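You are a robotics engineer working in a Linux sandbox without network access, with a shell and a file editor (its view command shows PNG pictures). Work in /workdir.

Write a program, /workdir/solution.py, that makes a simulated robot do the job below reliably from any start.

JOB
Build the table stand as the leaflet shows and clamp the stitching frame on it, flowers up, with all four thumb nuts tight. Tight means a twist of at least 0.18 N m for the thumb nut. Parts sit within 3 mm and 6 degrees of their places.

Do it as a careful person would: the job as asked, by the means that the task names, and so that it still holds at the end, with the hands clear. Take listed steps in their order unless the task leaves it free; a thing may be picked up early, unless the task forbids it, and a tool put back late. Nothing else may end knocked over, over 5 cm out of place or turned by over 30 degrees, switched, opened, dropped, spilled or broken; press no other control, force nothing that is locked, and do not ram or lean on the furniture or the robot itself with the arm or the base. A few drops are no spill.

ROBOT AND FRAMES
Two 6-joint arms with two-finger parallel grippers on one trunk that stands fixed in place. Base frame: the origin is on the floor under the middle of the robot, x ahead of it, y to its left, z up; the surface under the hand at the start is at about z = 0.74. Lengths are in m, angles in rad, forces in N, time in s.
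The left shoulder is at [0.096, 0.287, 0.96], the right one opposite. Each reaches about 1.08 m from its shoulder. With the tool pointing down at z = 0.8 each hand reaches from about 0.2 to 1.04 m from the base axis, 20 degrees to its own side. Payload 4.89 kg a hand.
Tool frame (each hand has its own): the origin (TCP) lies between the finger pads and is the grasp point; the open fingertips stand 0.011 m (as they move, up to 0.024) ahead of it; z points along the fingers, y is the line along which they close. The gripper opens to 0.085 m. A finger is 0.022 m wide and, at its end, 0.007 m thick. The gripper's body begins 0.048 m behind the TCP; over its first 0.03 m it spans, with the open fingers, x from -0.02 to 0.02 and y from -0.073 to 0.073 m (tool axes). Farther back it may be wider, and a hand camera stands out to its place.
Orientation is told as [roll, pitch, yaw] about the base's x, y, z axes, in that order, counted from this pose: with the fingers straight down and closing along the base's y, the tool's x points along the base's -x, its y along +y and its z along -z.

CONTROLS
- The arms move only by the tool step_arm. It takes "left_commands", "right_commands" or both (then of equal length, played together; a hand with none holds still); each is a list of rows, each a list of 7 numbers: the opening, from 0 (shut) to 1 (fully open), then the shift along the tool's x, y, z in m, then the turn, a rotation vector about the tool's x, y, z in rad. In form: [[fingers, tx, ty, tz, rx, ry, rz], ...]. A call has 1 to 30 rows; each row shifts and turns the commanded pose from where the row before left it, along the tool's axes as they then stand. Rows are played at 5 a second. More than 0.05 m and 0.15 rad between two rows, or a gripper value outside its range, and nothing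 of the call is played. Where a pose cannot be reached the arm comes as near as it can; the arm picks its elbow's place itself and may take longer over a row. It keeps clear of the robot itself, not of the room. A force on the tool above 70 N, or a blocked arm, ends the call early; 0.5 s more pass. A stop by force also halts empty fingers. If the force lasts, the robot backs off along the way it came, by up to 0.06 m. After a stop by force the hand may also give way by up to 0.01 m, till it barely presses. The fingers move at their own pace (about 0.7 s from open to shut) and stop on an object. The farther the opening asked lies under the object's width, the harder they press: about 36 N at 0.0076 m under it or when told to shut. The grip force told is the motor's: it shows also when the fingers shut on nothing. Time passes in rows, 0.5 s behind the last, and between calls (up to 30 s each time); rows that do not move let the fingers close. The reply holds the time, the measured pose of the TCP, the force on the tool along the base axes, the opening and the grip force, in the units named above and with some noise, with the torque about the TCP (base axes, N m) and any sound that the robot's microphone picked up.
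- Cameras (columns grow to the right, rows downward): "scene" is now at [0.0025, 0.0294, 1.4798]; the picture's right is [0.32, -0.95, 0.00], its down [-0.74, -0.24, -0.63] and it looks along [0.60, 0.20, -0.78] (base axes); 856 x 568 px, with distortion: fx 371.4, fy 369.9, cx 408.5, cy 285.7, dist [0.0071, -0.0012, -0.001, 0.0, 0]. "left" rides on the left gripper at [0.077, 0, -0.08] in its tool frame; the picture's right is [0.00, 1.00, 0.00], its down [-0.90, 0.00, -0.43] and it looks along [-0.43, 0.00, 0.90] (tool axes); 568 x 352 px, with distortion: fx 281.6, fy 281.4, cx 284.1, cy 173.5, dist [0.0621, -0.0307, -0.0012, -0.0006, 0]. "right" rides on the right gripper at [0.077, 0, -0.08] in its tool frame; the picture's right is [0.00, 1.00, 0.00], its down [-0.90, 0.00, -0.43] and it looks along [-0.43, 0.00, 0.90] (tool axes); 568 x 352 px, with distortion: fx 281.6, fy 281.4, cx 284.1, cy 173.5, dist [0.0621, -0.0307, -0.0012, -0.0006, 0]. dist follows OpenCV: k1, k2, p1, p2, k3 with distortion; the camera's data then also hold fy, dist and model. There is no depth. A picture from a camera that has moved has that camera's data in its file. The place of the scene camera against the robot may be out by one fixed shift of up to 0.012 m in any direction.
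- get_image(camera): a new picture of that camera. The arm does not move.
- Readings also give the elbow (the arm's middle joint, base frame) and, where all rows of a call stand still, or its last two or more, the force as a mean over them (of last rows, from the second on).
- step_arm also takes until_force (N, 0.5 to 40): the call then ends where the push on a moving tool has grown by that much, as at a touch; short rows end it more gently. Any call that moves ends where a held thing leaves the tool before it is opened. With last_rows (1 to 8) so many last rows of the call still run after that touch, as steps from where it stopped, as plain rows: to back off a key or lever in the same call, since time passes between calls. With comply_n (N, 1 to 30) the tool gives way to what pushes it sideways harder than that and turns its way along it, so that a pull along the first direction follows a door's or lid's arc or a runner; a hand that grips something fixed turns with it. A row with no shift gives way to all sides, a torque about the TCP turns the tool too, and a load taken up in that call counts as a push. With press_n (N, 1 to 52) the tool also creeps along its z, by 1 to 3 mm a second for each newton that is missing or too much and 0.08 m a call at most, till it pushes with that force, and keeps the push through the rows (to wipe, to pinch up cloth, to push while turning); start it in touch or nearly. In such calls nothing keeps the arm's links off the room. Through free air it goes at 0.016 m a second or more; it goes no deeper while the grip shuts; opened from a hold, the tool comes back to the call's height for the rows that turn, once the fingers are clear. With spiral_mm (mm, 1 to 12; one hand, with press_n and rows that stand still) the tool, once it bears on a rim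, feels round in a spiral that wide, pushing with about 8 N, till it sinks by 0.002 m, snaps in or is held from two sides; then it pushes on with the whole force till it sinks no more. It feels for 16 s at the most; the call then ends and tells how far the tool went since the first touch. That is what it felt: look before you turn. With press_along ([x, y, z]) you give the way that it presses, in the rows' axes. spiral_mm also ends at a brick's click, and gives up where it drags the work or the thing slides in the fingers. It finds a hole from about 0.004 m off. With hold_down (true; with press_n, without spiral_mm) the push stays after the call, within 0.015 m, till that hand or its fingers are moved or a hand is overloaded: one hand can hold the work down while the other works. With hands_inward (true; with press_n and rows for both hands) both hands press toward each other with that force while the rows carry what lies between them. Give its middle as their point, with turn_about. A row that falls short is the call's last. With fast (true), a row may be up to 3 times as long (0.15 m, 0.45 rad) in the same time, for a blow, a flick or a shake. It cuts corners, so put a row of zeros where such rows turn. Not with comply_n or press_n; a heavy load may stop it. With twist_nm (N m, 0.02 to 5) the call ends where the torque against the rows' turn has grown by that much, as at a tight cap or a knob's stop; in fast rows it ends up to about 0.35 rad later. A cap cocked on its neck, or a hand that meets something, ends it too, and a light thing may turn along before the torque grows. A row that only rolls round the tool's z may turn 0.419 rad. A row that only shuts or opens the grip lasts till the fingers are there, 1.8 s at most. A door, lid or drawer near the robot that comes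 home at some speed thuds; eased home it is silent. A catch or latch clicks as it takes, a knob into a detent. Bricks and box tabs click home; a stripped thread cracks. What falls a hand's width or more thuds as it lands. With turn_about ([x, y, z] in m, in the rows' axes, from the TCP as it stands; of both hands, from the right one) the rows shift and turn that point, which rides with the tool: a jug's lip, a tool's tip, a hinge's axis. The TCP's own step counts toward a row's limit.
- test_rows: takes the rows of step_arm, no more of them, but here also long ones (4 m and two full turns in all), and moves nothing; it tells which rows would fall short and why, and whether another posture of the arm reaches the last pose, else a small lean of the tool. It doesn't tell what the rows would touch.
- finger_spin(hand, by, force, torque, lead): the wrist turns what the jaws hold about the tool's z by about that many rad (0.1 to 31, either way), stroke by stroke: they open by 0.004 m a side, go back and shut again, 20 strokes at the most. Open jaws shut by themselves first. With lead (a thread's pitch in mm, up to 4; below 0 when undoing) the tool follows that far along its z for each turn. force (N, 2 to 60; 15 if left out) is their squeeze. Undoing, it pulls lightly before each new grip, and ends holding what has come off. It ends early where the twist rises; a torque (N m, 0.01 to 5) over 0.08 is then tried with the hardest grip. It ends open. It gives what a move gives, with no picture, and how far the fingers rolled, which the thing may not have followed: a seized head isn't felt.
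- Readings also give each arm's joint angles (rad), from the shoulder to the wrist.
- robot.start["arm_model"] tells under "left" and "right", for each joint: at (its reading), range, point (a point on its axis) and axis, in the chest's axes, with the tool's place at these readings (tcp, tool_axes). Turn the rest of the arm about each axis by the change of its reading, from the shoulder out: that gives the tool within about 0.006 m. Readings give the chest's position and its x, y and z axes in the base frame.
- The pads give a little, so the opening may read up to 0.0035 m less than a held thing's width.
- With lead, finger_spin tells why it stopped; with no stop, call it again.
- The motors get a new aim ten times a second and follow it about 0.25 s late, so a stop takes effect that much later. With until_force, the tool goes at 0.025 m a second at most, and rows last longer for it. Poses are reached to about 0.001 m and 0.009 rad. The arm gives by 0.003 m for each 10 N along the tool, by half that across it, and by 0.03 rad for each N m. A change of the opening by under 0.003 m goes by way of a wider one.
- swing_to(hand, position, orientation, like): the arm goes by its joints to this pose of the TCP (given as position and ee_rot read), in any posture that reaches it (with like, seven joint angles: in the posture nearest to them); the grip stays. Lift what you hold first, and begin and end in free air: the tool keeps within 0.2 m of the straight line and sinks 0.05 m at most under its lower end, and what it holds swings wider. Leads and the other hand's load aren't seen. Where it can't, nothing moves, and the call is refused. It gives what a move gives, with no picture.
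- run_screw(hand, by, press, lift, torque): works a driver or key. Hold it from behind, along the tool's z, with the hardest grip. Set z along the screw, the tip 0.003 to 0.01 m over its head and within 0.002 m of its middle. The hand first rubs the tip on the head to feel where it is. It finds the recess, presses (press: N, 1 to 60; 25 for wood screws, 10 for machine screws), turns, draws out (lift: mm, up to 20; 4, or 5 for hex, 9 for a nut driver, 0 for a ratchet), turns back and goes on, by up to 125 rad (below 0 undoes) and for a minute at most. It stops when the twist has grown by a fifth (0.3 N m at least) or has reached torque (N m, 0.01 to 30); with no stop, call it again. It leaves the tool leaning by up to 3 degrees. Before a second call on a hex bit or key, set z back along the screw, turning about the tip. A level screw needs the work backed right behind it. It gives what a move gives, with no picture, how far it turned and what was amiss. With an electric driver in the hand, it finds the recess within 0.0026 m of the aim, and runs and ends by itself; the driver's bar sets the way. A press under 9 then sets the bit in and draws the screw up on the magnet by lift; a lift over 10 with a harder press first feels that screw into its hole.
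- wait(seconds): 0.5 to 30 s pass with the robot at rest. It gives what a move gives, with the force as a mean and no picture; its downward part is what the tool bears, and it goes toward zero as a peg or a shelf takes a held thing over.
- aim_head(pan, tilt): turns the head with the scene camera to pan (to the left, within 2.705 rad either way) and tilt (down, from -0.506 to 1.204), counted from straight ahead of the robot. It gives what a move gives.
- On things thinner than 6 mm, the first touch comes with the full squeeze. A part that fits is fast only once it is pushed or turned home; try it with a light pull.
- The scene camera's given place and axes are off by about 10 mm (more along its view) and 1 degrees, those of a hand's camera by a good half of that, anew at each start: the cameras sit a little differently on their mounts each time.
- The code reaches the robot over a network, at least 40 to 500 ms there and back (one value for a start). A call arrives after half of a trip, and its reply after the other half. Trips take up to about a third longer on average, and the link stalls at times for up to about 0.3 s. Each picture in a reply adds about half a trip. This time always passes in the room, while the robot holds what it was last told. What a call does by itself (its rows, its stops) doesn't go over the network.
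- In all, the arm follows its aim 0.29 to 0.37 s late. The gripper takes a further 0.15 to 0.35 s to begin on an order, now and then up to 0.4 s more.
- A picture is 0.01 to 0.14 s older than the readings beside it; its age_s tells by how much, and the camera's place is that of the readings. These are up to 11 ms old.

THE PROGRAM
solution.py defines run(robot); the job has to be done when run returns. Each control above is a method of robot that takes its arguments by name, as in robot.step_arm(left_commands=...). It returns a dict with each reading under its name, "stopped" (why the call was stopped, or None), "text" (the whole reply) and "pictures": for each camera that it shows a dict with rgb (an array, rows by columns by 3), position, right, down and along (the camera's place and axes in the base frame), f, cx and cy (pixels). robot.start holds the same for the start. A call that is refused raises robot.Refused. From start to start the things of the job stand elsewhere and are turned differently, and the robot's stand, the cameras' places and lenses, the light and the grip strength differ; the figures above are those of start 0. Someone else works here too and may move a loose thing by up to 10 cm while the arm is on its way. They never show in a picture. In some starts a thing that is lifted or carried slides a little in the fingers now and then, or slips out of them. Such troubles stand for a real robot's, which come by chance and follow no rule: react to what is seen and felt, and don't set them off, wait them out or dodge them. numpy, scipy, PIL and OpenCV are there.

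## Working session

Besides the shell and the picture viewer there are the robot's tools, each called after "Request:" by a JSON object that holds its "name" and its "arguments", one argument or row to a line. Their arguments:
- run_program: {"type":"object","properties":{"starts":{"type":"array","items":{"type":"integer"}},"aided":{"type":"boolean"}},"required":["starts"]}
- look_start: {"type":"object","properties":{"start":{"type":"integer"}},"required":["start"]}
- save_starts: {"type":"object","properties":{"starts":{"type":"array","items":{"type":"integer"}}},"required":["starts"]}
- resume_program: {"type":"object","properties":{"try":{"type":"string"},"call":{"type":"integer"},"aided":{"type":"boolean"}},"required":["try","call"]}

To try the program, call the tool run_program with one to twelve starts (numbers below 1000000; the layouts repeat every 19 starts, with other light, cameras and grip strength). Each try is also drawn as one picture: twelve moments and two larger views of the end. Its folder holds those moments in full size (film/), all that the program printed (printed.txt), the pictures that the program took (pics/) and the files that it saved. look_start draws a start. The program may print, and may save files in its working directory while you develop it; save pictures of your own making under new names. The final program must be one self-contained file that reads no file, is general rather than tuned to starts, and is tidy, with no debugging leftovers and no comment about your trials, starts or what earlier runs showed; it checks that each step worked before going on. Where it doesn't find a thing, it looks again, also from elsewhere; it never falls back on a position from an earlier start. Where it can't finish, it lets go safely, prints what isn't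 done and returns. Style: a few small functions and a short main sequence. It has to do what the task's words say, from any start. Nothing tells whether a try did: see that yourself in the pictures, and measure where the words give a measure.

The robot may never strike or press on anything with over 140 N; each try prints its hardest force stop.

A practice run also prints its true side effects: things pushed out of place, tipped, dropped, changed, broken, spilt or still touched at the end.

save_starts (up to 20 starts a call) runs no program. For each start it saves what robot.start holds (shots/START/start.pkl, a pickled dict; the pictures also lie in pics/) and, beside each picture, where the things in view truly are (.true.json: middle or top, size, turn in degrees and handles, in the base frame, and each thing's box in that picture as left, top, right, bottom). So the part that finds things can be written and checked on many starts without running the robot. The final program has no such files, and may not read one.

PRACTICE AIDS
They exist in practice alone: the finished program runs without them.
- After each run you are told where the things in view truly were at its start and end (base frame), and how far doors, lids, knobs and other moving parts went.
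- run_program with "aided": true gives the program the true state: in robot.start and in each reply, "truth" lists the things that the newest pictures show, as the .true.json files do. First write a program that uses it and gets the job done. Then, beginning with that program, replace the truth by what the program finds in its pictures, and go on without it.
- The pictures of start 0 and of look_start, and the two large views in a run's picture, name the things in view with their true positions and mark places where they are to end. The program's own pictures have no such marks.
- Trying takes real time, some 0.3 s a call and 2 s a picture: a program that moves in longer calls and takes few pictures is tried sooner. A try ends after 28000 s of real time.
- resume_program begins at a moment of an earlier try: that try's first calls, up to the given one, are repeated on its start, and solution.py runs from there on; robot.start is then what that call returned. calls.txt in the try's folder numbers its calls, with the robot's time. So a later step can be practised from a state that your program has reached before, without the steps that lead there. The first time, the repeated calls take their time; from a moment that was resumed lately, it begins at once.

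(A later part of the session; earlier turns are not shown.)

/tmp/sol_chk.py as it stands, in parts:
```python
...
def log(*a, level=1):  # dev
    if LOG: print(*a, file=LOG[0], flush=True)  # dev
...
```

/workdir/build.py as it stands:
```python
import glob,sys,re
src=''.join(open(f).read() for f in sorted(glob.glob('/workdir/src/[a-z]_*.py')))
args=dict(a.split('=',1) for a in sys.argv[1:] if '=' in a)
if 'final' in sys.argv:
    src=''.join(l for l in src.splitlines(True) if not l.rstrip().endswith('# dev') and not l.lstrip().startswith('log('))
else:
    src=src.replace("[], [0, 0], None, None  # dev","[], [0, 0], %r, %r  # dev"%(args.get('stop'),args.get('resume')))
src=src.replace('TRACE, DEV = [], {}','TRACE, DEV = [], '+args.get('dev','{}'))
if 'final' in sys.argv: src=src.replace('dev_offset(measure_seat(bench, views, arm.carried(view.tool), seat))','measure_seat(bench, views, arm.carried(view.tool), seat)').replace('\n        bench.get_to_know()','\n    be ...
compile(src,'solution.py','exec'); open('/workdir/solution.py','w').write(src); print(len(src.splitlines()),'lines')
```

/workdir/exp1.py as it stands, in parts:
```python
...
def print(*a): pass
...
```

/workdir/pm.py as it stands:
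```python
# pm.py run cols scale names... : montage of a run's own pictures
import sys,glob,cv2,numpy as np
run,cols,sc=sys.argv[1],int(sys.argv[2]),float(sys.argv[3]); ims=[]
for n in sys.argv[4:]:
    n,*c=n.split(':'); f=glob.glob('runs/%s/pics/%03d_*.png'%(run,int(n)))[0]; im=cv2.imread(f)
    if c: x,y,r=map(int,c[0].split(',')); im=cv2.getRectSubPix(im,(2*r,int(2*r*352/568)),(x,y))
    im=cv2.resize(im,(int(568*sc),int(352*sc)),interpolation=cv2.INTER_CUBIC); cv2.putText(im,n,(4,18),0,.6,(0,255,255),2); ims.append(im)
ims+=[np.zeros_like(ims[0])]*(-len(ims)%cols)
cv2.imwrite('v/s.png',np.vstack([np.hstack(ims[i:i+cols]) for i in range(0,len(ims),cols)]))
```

```bash
cd /workdir && export OMP_NUM_THREADS=1 OPENBLAS_NUM_THREADS=1 && sed -n 56,100p runs/033_start1019/calls.txt | tr '\n' ';' && python pm.py 033_start1019 3 0.8 56 63 70 73 79 102 108 110 113 && python - <<'EOF'
import glob,cv2,numpy as np,os
rows=[]
for d in sorted(glob.glob('/workdir/shots/20??')+glob.glob('/workdir/runs/03[13]_*')):
    r=[os.path.basename(d)[-4:]]
    for s in ('left','right'):
        im=cv2.imread(d+'/pics/000_%s.png'%s).astype(np.float32); px=im.reshape(-1,3); px=px[px[:,1]>50]
        t=np.log((px[:,2]+4)/(px[:,1]+4)); g=px[t<=np.percentile(t,15)]; m=np.median(g,0)
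        gr=im[...,1]; noise=np.median(abs(gr-cv2.GaussianBlur(gr,(0,0),1)))
        r.append('G%3d r%.2f b%.2f n%.2f'%(m[1],np.log(m[2]/m[1]),np.log(m[0]/m[1]),noise))
    print(*r,sep=' | ')
EOF
```

```text
56 114.0 s get_image;57 120.5 s step_arm;58 120.8 s get_image;59 125.2 s step_arm;60 127.2 s step_arm;61 129.1 s step_arm;62 133.1 s step_arm;63 133.3 s get_image;64 135.4 s step_arm;65 137.3 s step_arm;66 138.7 s step_arm;67 140.6 s step_arm;68 142.1 s step_arm;69 143.9 s step_arm;70 145.4 s step_arm;71 147.2 s step_arm;72 148.7 s step_arm;73 150.6 s step_arm;74 152.0 s step_arm;75 153.8 s step_arm;76 154.9 s step_arm;77 156.3 s step_arm;78 175.6 s step_arm;79 177.1 s step_arm;80 178.9 s step_arm;81 181.0 s step_arm;82 181.2 s get_image;83 183.1 s wait;84 184.3 s step_arm;85 186.4 s step_arm;86 191.2 s step_arm;87 191.4 s get_image;88 195.2 s step_arm;89 195.4 s get_image;90 199.2 s step_arm;91 199.4 s get_image;92 203.4 s step_arm;93 203.6 s get_image;94 207.2 s step_arm;95 207.5 s get_image;96 211.9 s step_arm;97 213.9 s step_arm;98 215.8 s step_arm;99 220.9 s step_arm;100 221.1 s get_image;1007 | G135 r-0.05 b-0.19 n0.67 | G152 r0.01 b-0.19 n0.83
1008 | G122 r-0.06 b-0.14 n0.65 | G123 r-0.04 b-0.16 n0.78
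1009 | G172 r-0.20 b-0.01 n0.90 | G 96 r-0.13 b-0.08 n0.73
1010 | G144 r-0.01 b-0.19 n0.81 | G122 r-0.01 b-0.19 n0.67
1011 | G119 r-0.03 b-0.14 n0.73 | G120 r0.02 b-0.23 n0.68
1012 | G141 r-0.02 b-0.21 n0.65 | G123 r-0.01 b-0.28 n0.67
1013 | G167 r-0.07 b-0.14 n0.83 | G115 r-0.01 b-0.20 n0.76
1014 | G128 r-0.06 b-0.10 n0.69 | G102 r-0.02 b-0.07 n0.76
1015 | G148 r-0.03 b-0.17 n0.62 | G153 r0.00 b-0.22 n0.72
1016 | G147 r-0.06 b-0.09 n0.75 | G126 r0.00 b-0.14 n0.71
1017 | G130 r-0.09 b-0.10 n0.71 | G103 r-0.02 b-0.12 n0.69
1018 | G145 r-0.07 b-0.17 n0.67 | G125 r0.01 b-0.21 n0.76
1019 | G182 r-0.10 b-0.14 n0.91 | G159 r-0.06 b-0.16 n0.78
1020 | G173 r-0.02 b-0.18 n0.84 | G125 r0.04 b-0.24 n0.68
1021 | G110 r-0.08 b-0.21 n0.64 | G120 r-0.08 b-0.21 n0.64
1022 | G132 r-0.09 b-0.09 n0.73 | G141 r-0.04 b-0.11 n0.80
1023 | G142 r-0.05 b-0.15 n0.61 | G114 r0.00 b-0.17 n0.65
1024 | G133 r-0.04 b-0.17 n0.71 | G100 r0.02 b-0.20 n0.67
1025 | G148 r-0.04 b-0.16 n0.67 | G116 r-0.04 b-0.18 n0.67
1026 | G115 r-0.04 b-0.21 n0.57 | G117 r-0.06 b-0.18 n0.72
2001 | G154 r-0.10 b-0.15 n0.65 | G130 r-0.08 b-0.17 n0.73
2002 | G122 r-0.10 b-0.11 n0.67 | G125 r0.02 b-0.17 n0.73
2003 | G137 r-0.03 b-0.18 n0.61 | G131 r-0.04 b-0.21 n0.76
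2004 | G126 r-0.08 b-0.09 n0.79 | G 95 r-0.07 b-0.21 n0.61
2005 | G156 r-0.07 b-0.17 n0.72 | G121 r0.02 b-0.21 n0.74
2006 | G187 r-0.06 b-0.16 n0.68 | G130 r-0.07 b-0.19 n0.76
2007 | G135 r-0.08 b-0.06 n0.68 | G117 r-0.01 b-0.17 n0.71
2008 | G177 r-0.08 b-0.10 n0.79 | G133 r-0.08 b-0.15 n0.71
2009 | G141 r-0.07 b-0.18 n0.71 | G139 r-0.06 b-0.19 n0.71
2010 | G164 r-0.07 b-0.14 n0.78 | G182 r-0.02 b-0.19 n0.79
2011 | G131 r-0.05 b-0.23 n0.63 | G107 r0.03 b-0.25 n0.75
2012 | G139 r-0.05 b-0.24 n0.68 | G100 r-0.02 b-0.25 n0.75
2013 | G164 r-0.09 b-0.07 n0.69 | G146 r-0.04 b-0.11 n0.73
2014 | G130 r-0.09 b-0.18 n0.70 | G131 r-0.16 b-0.13 n0.70
2015 | G155 r-0.09 b-0.14 n0.75 | G126 r-0.09 b-0.13 n0.70
2016 | G152 r-0.10 b-0.14 n0.72 | G142 r-0.06 b-0.15 n0.72
2017 | G164 r-0.05 b-0.19 n0.70 | G108 r-0.03 b-0.22 n0.73
2018 | G166 r-0.09 b-0.09 n0.71 | G 83 r-0.09 b-0.11 n0.59
2019 | G147 r-0.04 b-0.19 n0.69 | G134 r0.00 b-0.23 n0.73
2020 | G147 r-0.13 b-0.10 n0.59 | G116 r-0.08 b-0.13 n0.73
```

View /workdir/v/s.png

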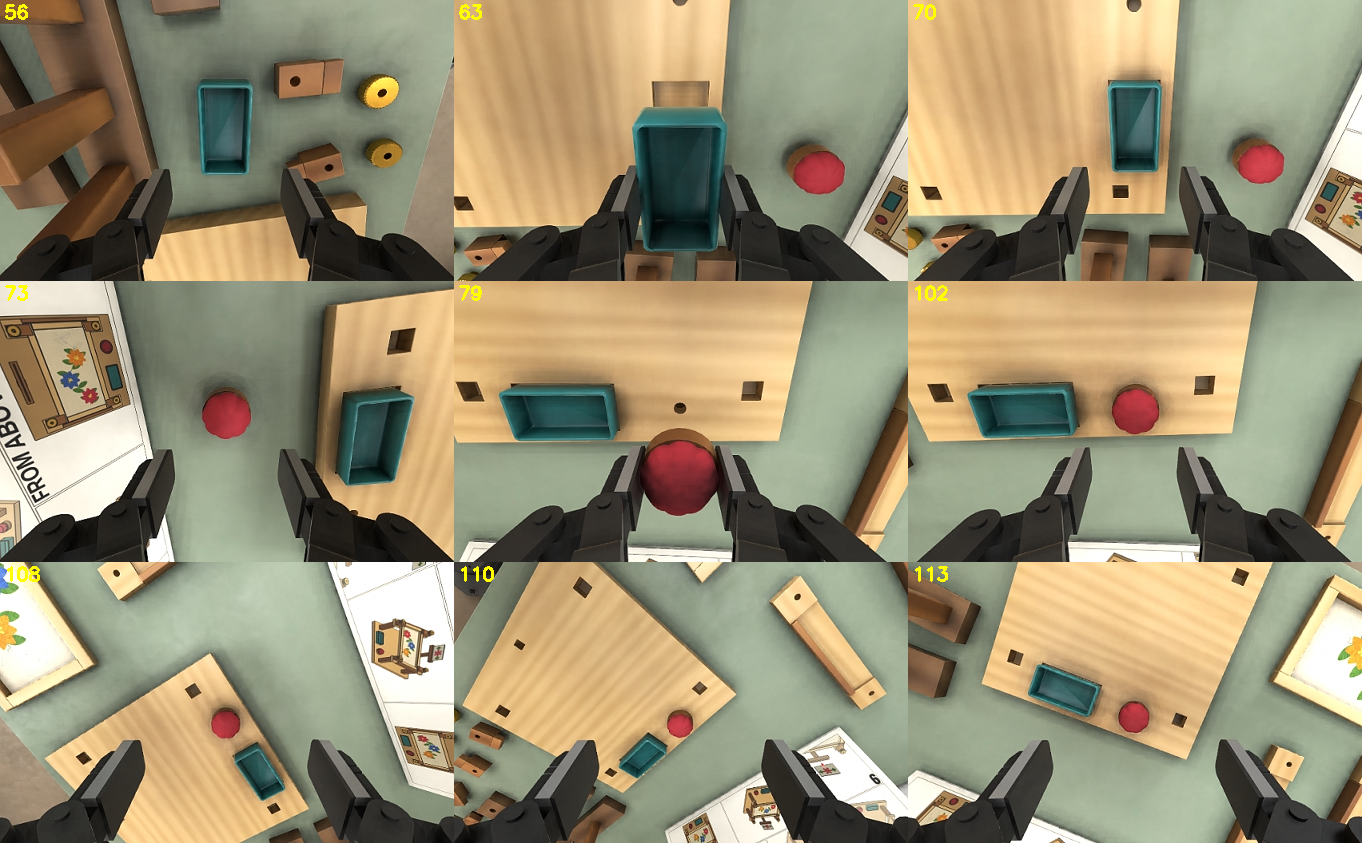

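```bash
cd /workdir && export OMP_NUM_THREADS=1 OPENBLAS_NUM_THREADS=1 && ls runs/033_start1018/film | tail -4 && python - <<'EOF'
import glob,cv2,numpy as np,os
ims=[]
for r in sorted(glob.glob('/workdir/runs/033_*')):
    if '1019' in r: continue
    fs=sorted(glob.glob(r+'/film/*.png')+glob.glob(r+'/film/*.jpg')); fs=[f for f in fs if cv2.imread(f).shape[1]>800]
    im=cv2.imread(fs[-1]); b,g,rr=im.astype(int).transpose(2,0,1)
    m=(b>rr+50)&(b>g+40); m[:,:250]=0; m[:,600:]=0; m[400:]=0
    ys,xs=np.nonzero(m); c=(float(np.median(xs)),float(np.median(ys))) if len(xs) else (428.,250.)
    im=cv2.resize(cv2.getRectSubPix(im,(200,160),c),None,fx=2.3,fy=2.3,interpolation=cv2.INTER_CUBIC); cv2.putText(im,r[-4:],(4,18),0,.6,(0,0,255),2); ims.append(im)
cv2.imwrite('/workdir/v/s.png',np.vstack([np.hstack(ims[i:i+3]) for i in range(0,9,3)]))
EOF
```

```text
08_1054s.png
09_1280s.png
10_1600s.png
11_1844s.pngTraceback (most recent call last):
  File "<stdin>", line 6, in <module>
IndexError: list index out of range
```

View /workdir/v/s.png

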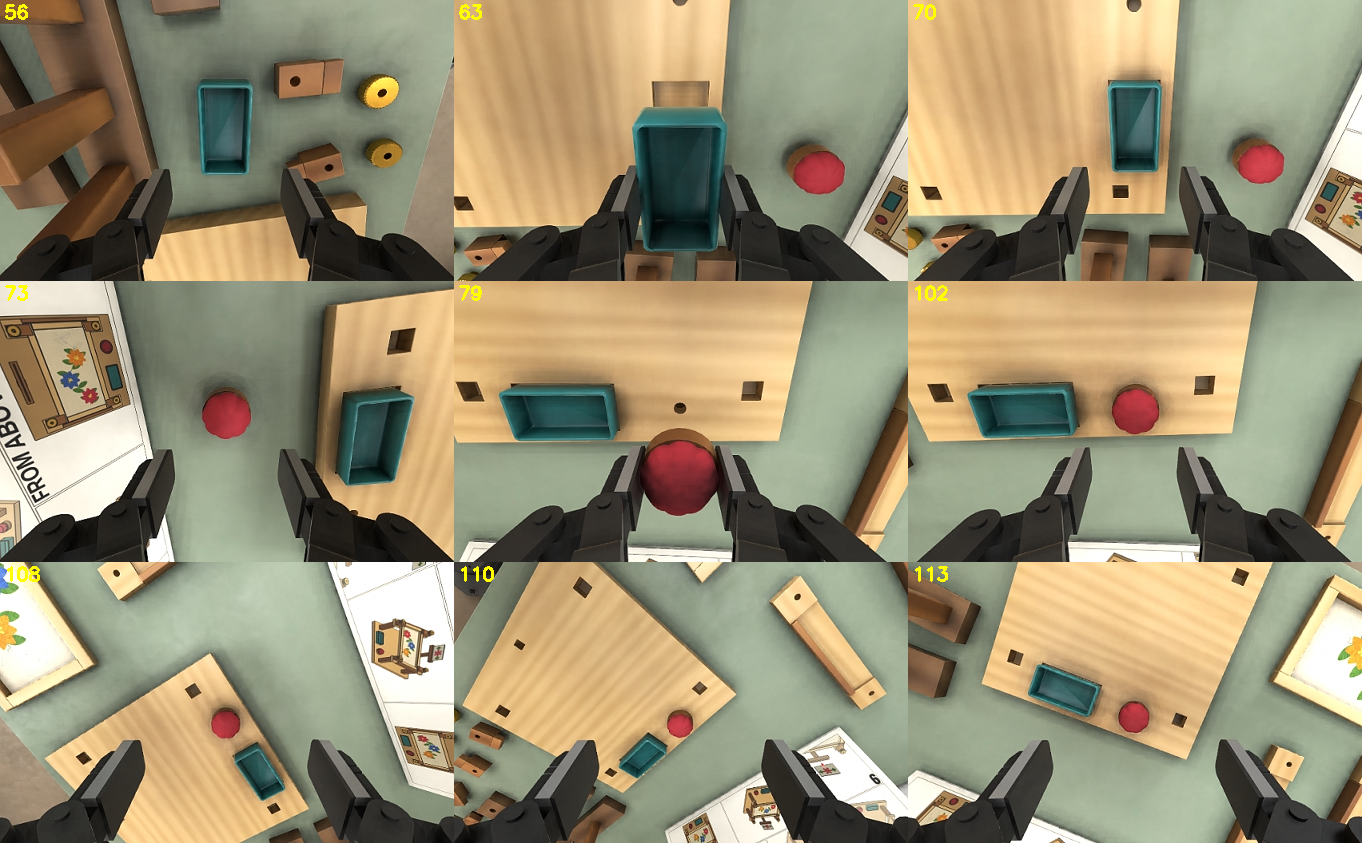

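```bash
cd /workdir && export OMP_NUM_THREADS=1 OPENBLAS_NUM_THREADS=1 && cat > ends.py <<'EOF'
import glob,cv2,numpy as np,os,sys
ims=[]
for r in sorted(glob.glob('/workdir/runs/%s_*'%sys.argv[1])):
    im=cv2.imread(sorted(glob.glob(r+'/film/*.png'))[-1]); H,W=im.shape[:2]; b,g,rr=im.astype(int).transpose(2,0,1)
    m=(b>rr+60)&(b>g+45); m[:,:int(.36*W)]=0; m[:,int(.65*W):]=0; m[int(.7*H):]=0
    ys,xs=np.nonzero(m); c=(float(np.median(xs)),float(np.median(ys))) if len(xs) else (W/2,H*.45)
    im=cv2.resize(cv2.getRectSubPix(im,(int(.22*W),int(.18*W)),c),(390,320),interpolation=cv2.INTER_CUBIC); cv2.putText(im,r[-4:],(4,18),0,.6,(0,0,255),2); ims.append(im)
ims+=[0*ims[0]]*(-len(ims)%4); print(W,H)
cv2.imwrite('/workdir/v/s.png',np.vstack([np.hstack(ims[i:i+4]) for i in range(0,len(ims),4)]))
EOF
python ends.py 033; grep -n "finger_spin\|wait" runs/033_start1018/calls.txt | tr '\n' ';'; ls runs/033_start1018/pics/*.png | xargs -n1 basename | awk -F_ '$1>330{printf "%s ",$1}'
```

```text
640 400
264:264 723.4 s finger_spin;266:266 770.7 s finger_spin;267:267 772.5 s wait;319:319 985.6 s finger_spin;321:321 1053.8 s finger_spin;358:358 1213.0 s finger_spin;360:360 1280.0 s finger_spin;397:397 1438.8 s finger_spin;399:399 1508.2 s finger_spin;469:469 1679.4 s wait;541:541 1836.5 s wait;331 357 363 374 376 382 400 405 416 418 424 442 447 457 460 466 483 488 498 500 502 507 519 521 523 525 532 534 536 538 541 543 545 547 549 551 554 556 558 560 562 564 566 571 584 586 588 590 593 595 597 599 
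```

View /workdir/v/s.png

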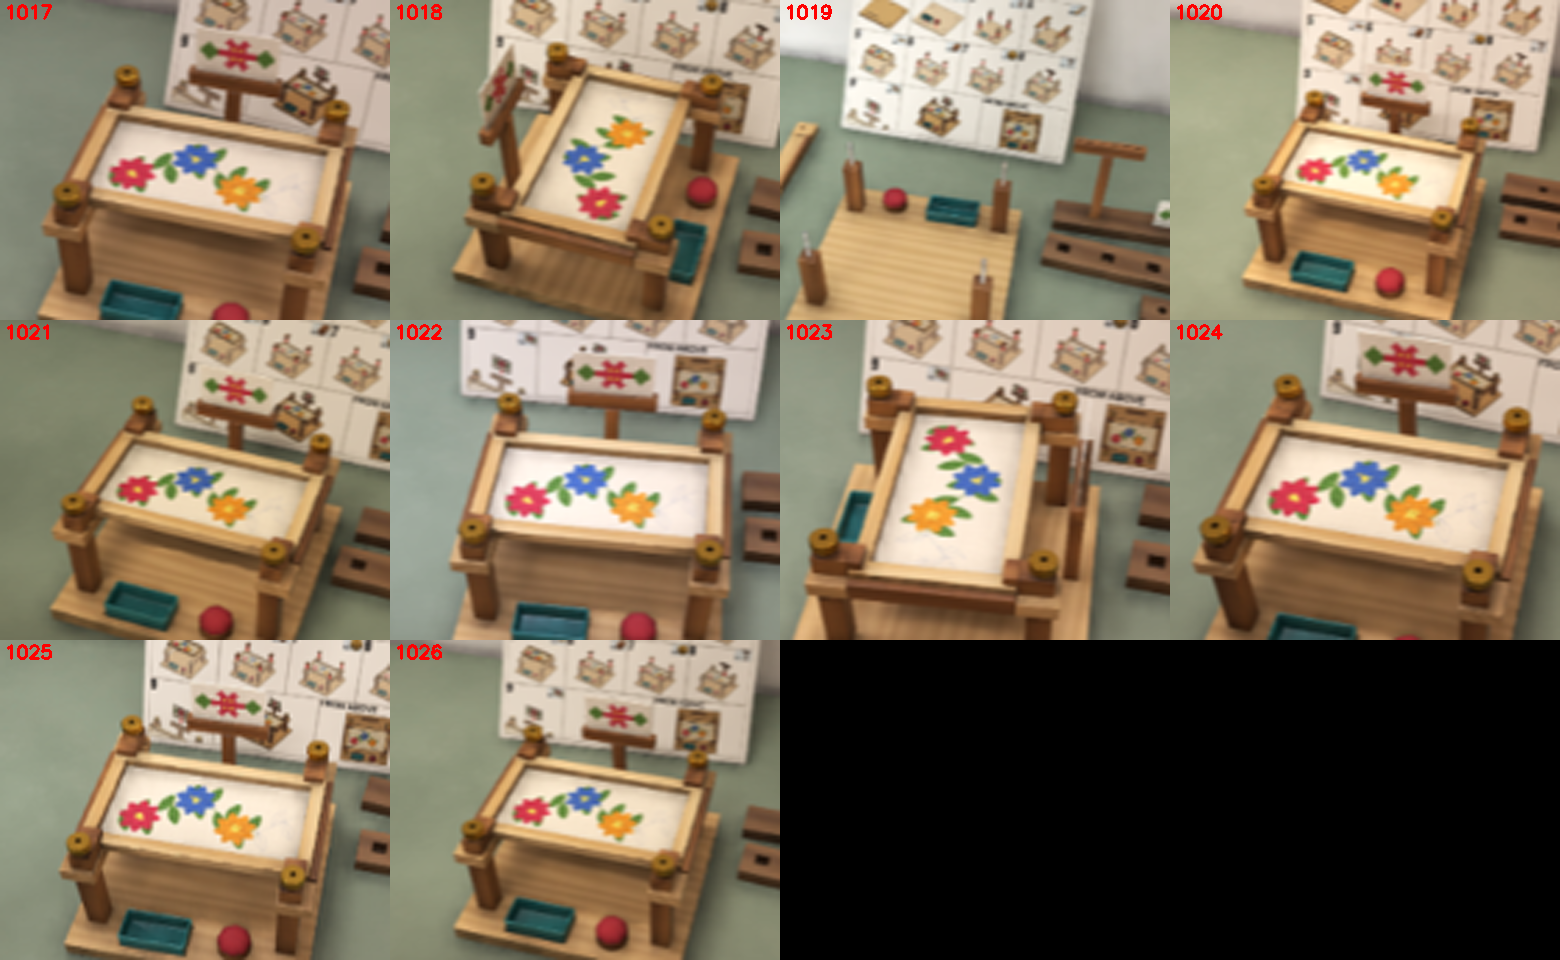

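```bash
cd /workdir && export OMP_NUM_THREADS=1 OPENBLAS_NUM_THREADS=1 && sed -n 250,325p runs/033_start1018/calls.txt | tr '\n' ';'; python - <<'EOF'
import glob,os,re
calls=[l.split() for l in open('/workdir/runs/033_start1018/calls.txt')]
ims=[c[0] for c in calls if c[3]=='get_image']; fs=sorted(int(os.path.basename(f).split('_')[0]) for f in glob.glob('/workdir/runs/033_start1018/pics/*.png'))[3:]
print(); print([(a,b) for a,b in zip(ims,fs) if 250<int(a)<325 or int(a)>455])
sel=[str(b) for a,b in zip(ims,fs) if 250<int(a)<312]
os.system('cd /workdir && python pm.py 033_start1018 3 0.8 '+' '.join(sel[:12]))
EOF
```

```text
250 603.2 s step_arm;251 605.5 s step_arm;252 605.8 s get_image;253 612.8 s step_arm;254 613.1 s get_image;255 617.8 s step_arm;256 620.3 s step_arm;257 622.4 s step_arm;258 629.5 s step_arm;259 630.7 s step_arm;260 631.1 s get_image;261 633.8 s step_arm;262 635.8 s step_arm;263 637.3 s step_arm;264 723.4 s finger_spin;265 725.1 s step_arm;266 770.7 s finger_spin;267 772.5 s wait;268 774.6 s step_arm;269 776.7 s step_arm;270 782.5 s step_arm;271 782.9 s get_image;272 786.9 s step_arm;273 787.2 s get_image;274 791.3 s step_arm;275 791.7 s get_image;276 795.9 s step_arm;277 796.2 s get_image;278 799.6 s step_arm;279 800.0 s get_image;280 804.7 s step_arm;281 807.2 s step_arm;282 808.8 s step_arm;283 810.9 s step_arm;284 812.8 s step_arm;285 813.1 s get_image;286 817.8 s step_arm;287 819.9 s step_arm;288 822.4 s step_arm;289 829.4 s step_arm;290 831.0 s step_arm;291 837.3 s step_arm;292 838.9 s step_arm;293 845.9 s step_arm;294 848.0 s step_arm;295 854.3 s step_arm;296 855.9 s step_arm;297 863.0 s step_arm;298 864.8 s step_arm;299 871.0 s step_arm;300 872.7 s step_arm;301 880.0 s step_arm;302 881.9 s step_arm;303 887.9 s step_arm;304 889.5 s step_arm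;305 891.0 s step_arm;306 892.6 s step_arm;307 893.9 s step_arm;308 896.1 s step_arm;309 899.9 s step_arm;310 900.3 s get_image;311 905.0 s step_arm;312 907.5 s step_arm;313 909.5 s step_arm;314 914.1 s step_arm;315 914.5 s get_image;316 917.4 s step_arm;317 919.5 s step_arm;318 920.9 s step_arm;319 985.6 s finger_spin;320 987.5 s step_arm;321 1053.8 s finger_spin;322 1055.0 s step_arm;323 1057.2 s step_arm;324 1057.6 s get_image;325 1061.7 s step_arm;
[('252', 294), ('254', 297), ('260', 303), ('271', 316), ('273', 318), ('275', 320), ('277', 322), ('279', 324), ('285', 331), ('310', 357), ('315', 363), ('324', 374), ('462', 519), ('464', 521), ('466', 523), ('468', 525), ('474', 532), ('476', 534), ('478', 536), ('480', 538), ('483', 541), ('485', 543), ('487', 545), ('489', 547), ('491', 549), ('493', 551), ('496', 554), ('498', 556), ('500', 558), ('502', 560), ('504', 562), ('506', 564), ('508', 566), ('513', 571), ('525', 584), ('527', 586), ('529', 588), ('531', 590), ('534', 593), ('536', 595), ('538', 597), ('540', 599)]
```

View /workdir/v/s.png

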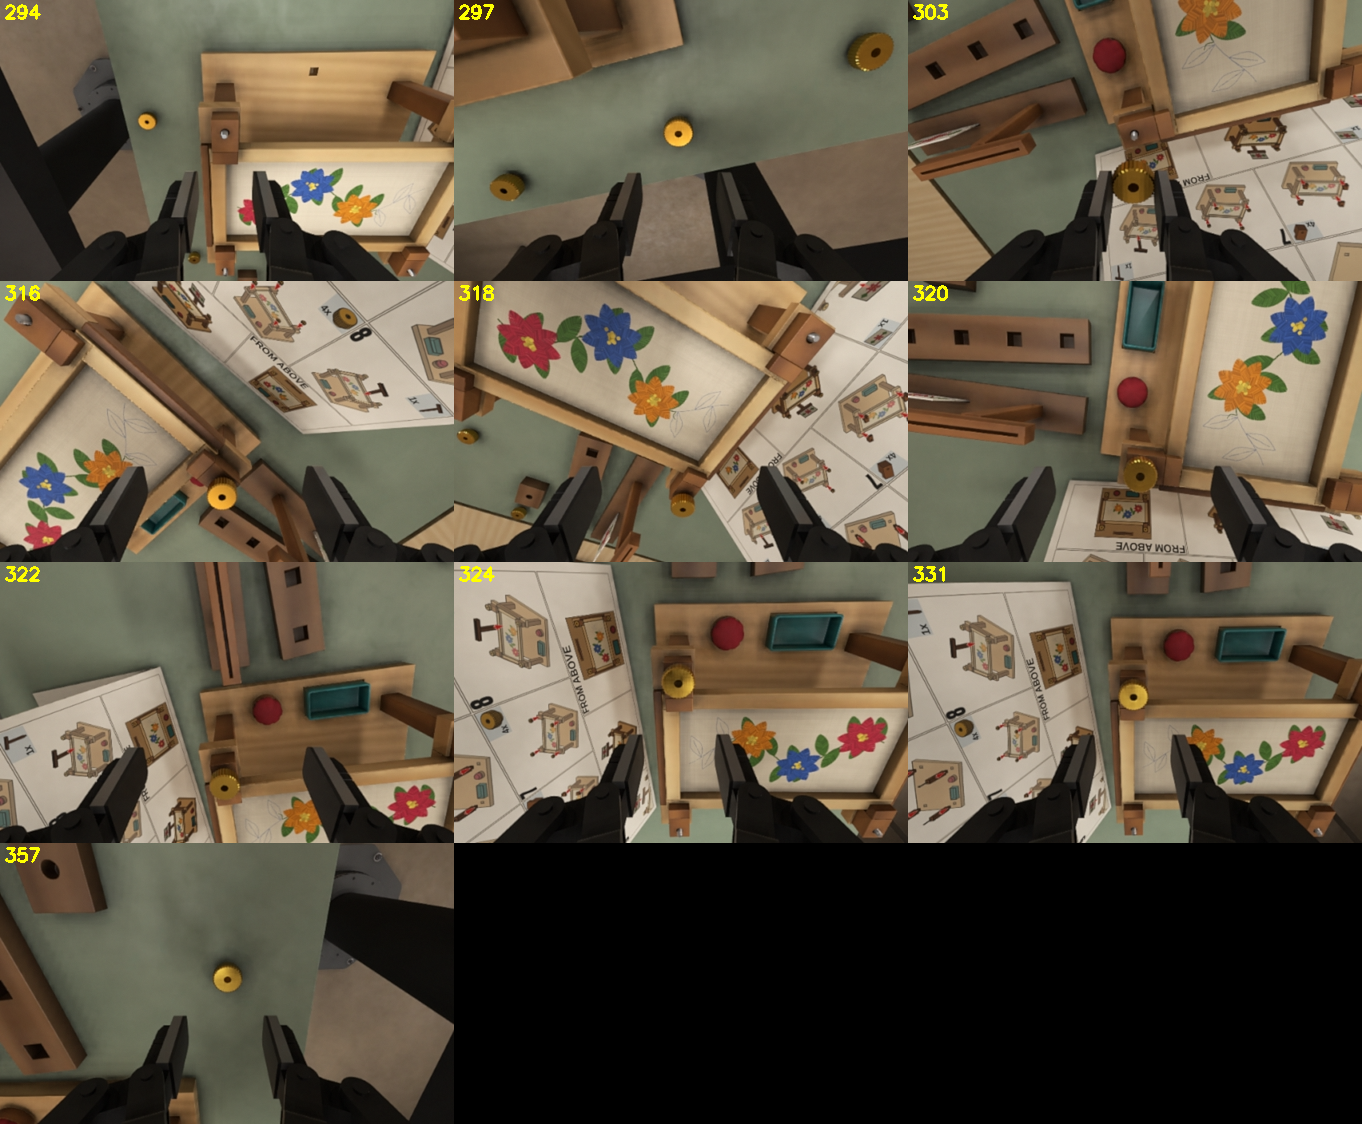

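```bash
cd /workdir && export OMP_NUM_THREADS=1 OPENBLAS_NUM_THREADS=1 && python build.py final && python lint.py; diff sol_033.py solution.py; cp -r src src_034; cp solution.py sol_034.py; python -c "import solution"; df -h /workdir | tail -1
```

```text
1706 lines
dev words ['return np.log((rgb[..., ::2] + 4) / (rgb[..., 1:2] + 4))']
unused top []
unused methods []
unused attrs set()
arm attrs []
UNDEFINED in solid {'at'}
UNDEFINED in move {'step'}
longest [(21, 'line_up'), (21, 'search'), (23, '__init__'), (23, 'move'), (26, 'fit'), (36, 'guesses')] 157 functions
long lines []
blank runs []
349c349
<         table = (abs(red) < 0.1) & (abs(blue) < 0.16)
---
>         table = (abs(red) < 0.1) & (abs(blue) < 0.16) & ~glare
525c525
<         return self.low[1] + self.CELL * np.argmax((self.plane(TABLE)['table'] > 80).sum(0) > 50)
---
>         return self.low[1] + self.CELL * np.argmax((self.plane(TABLE)['table'] > 80).sum(0) > 200)
/dev/vda        252G   13G   69G  16% /
```

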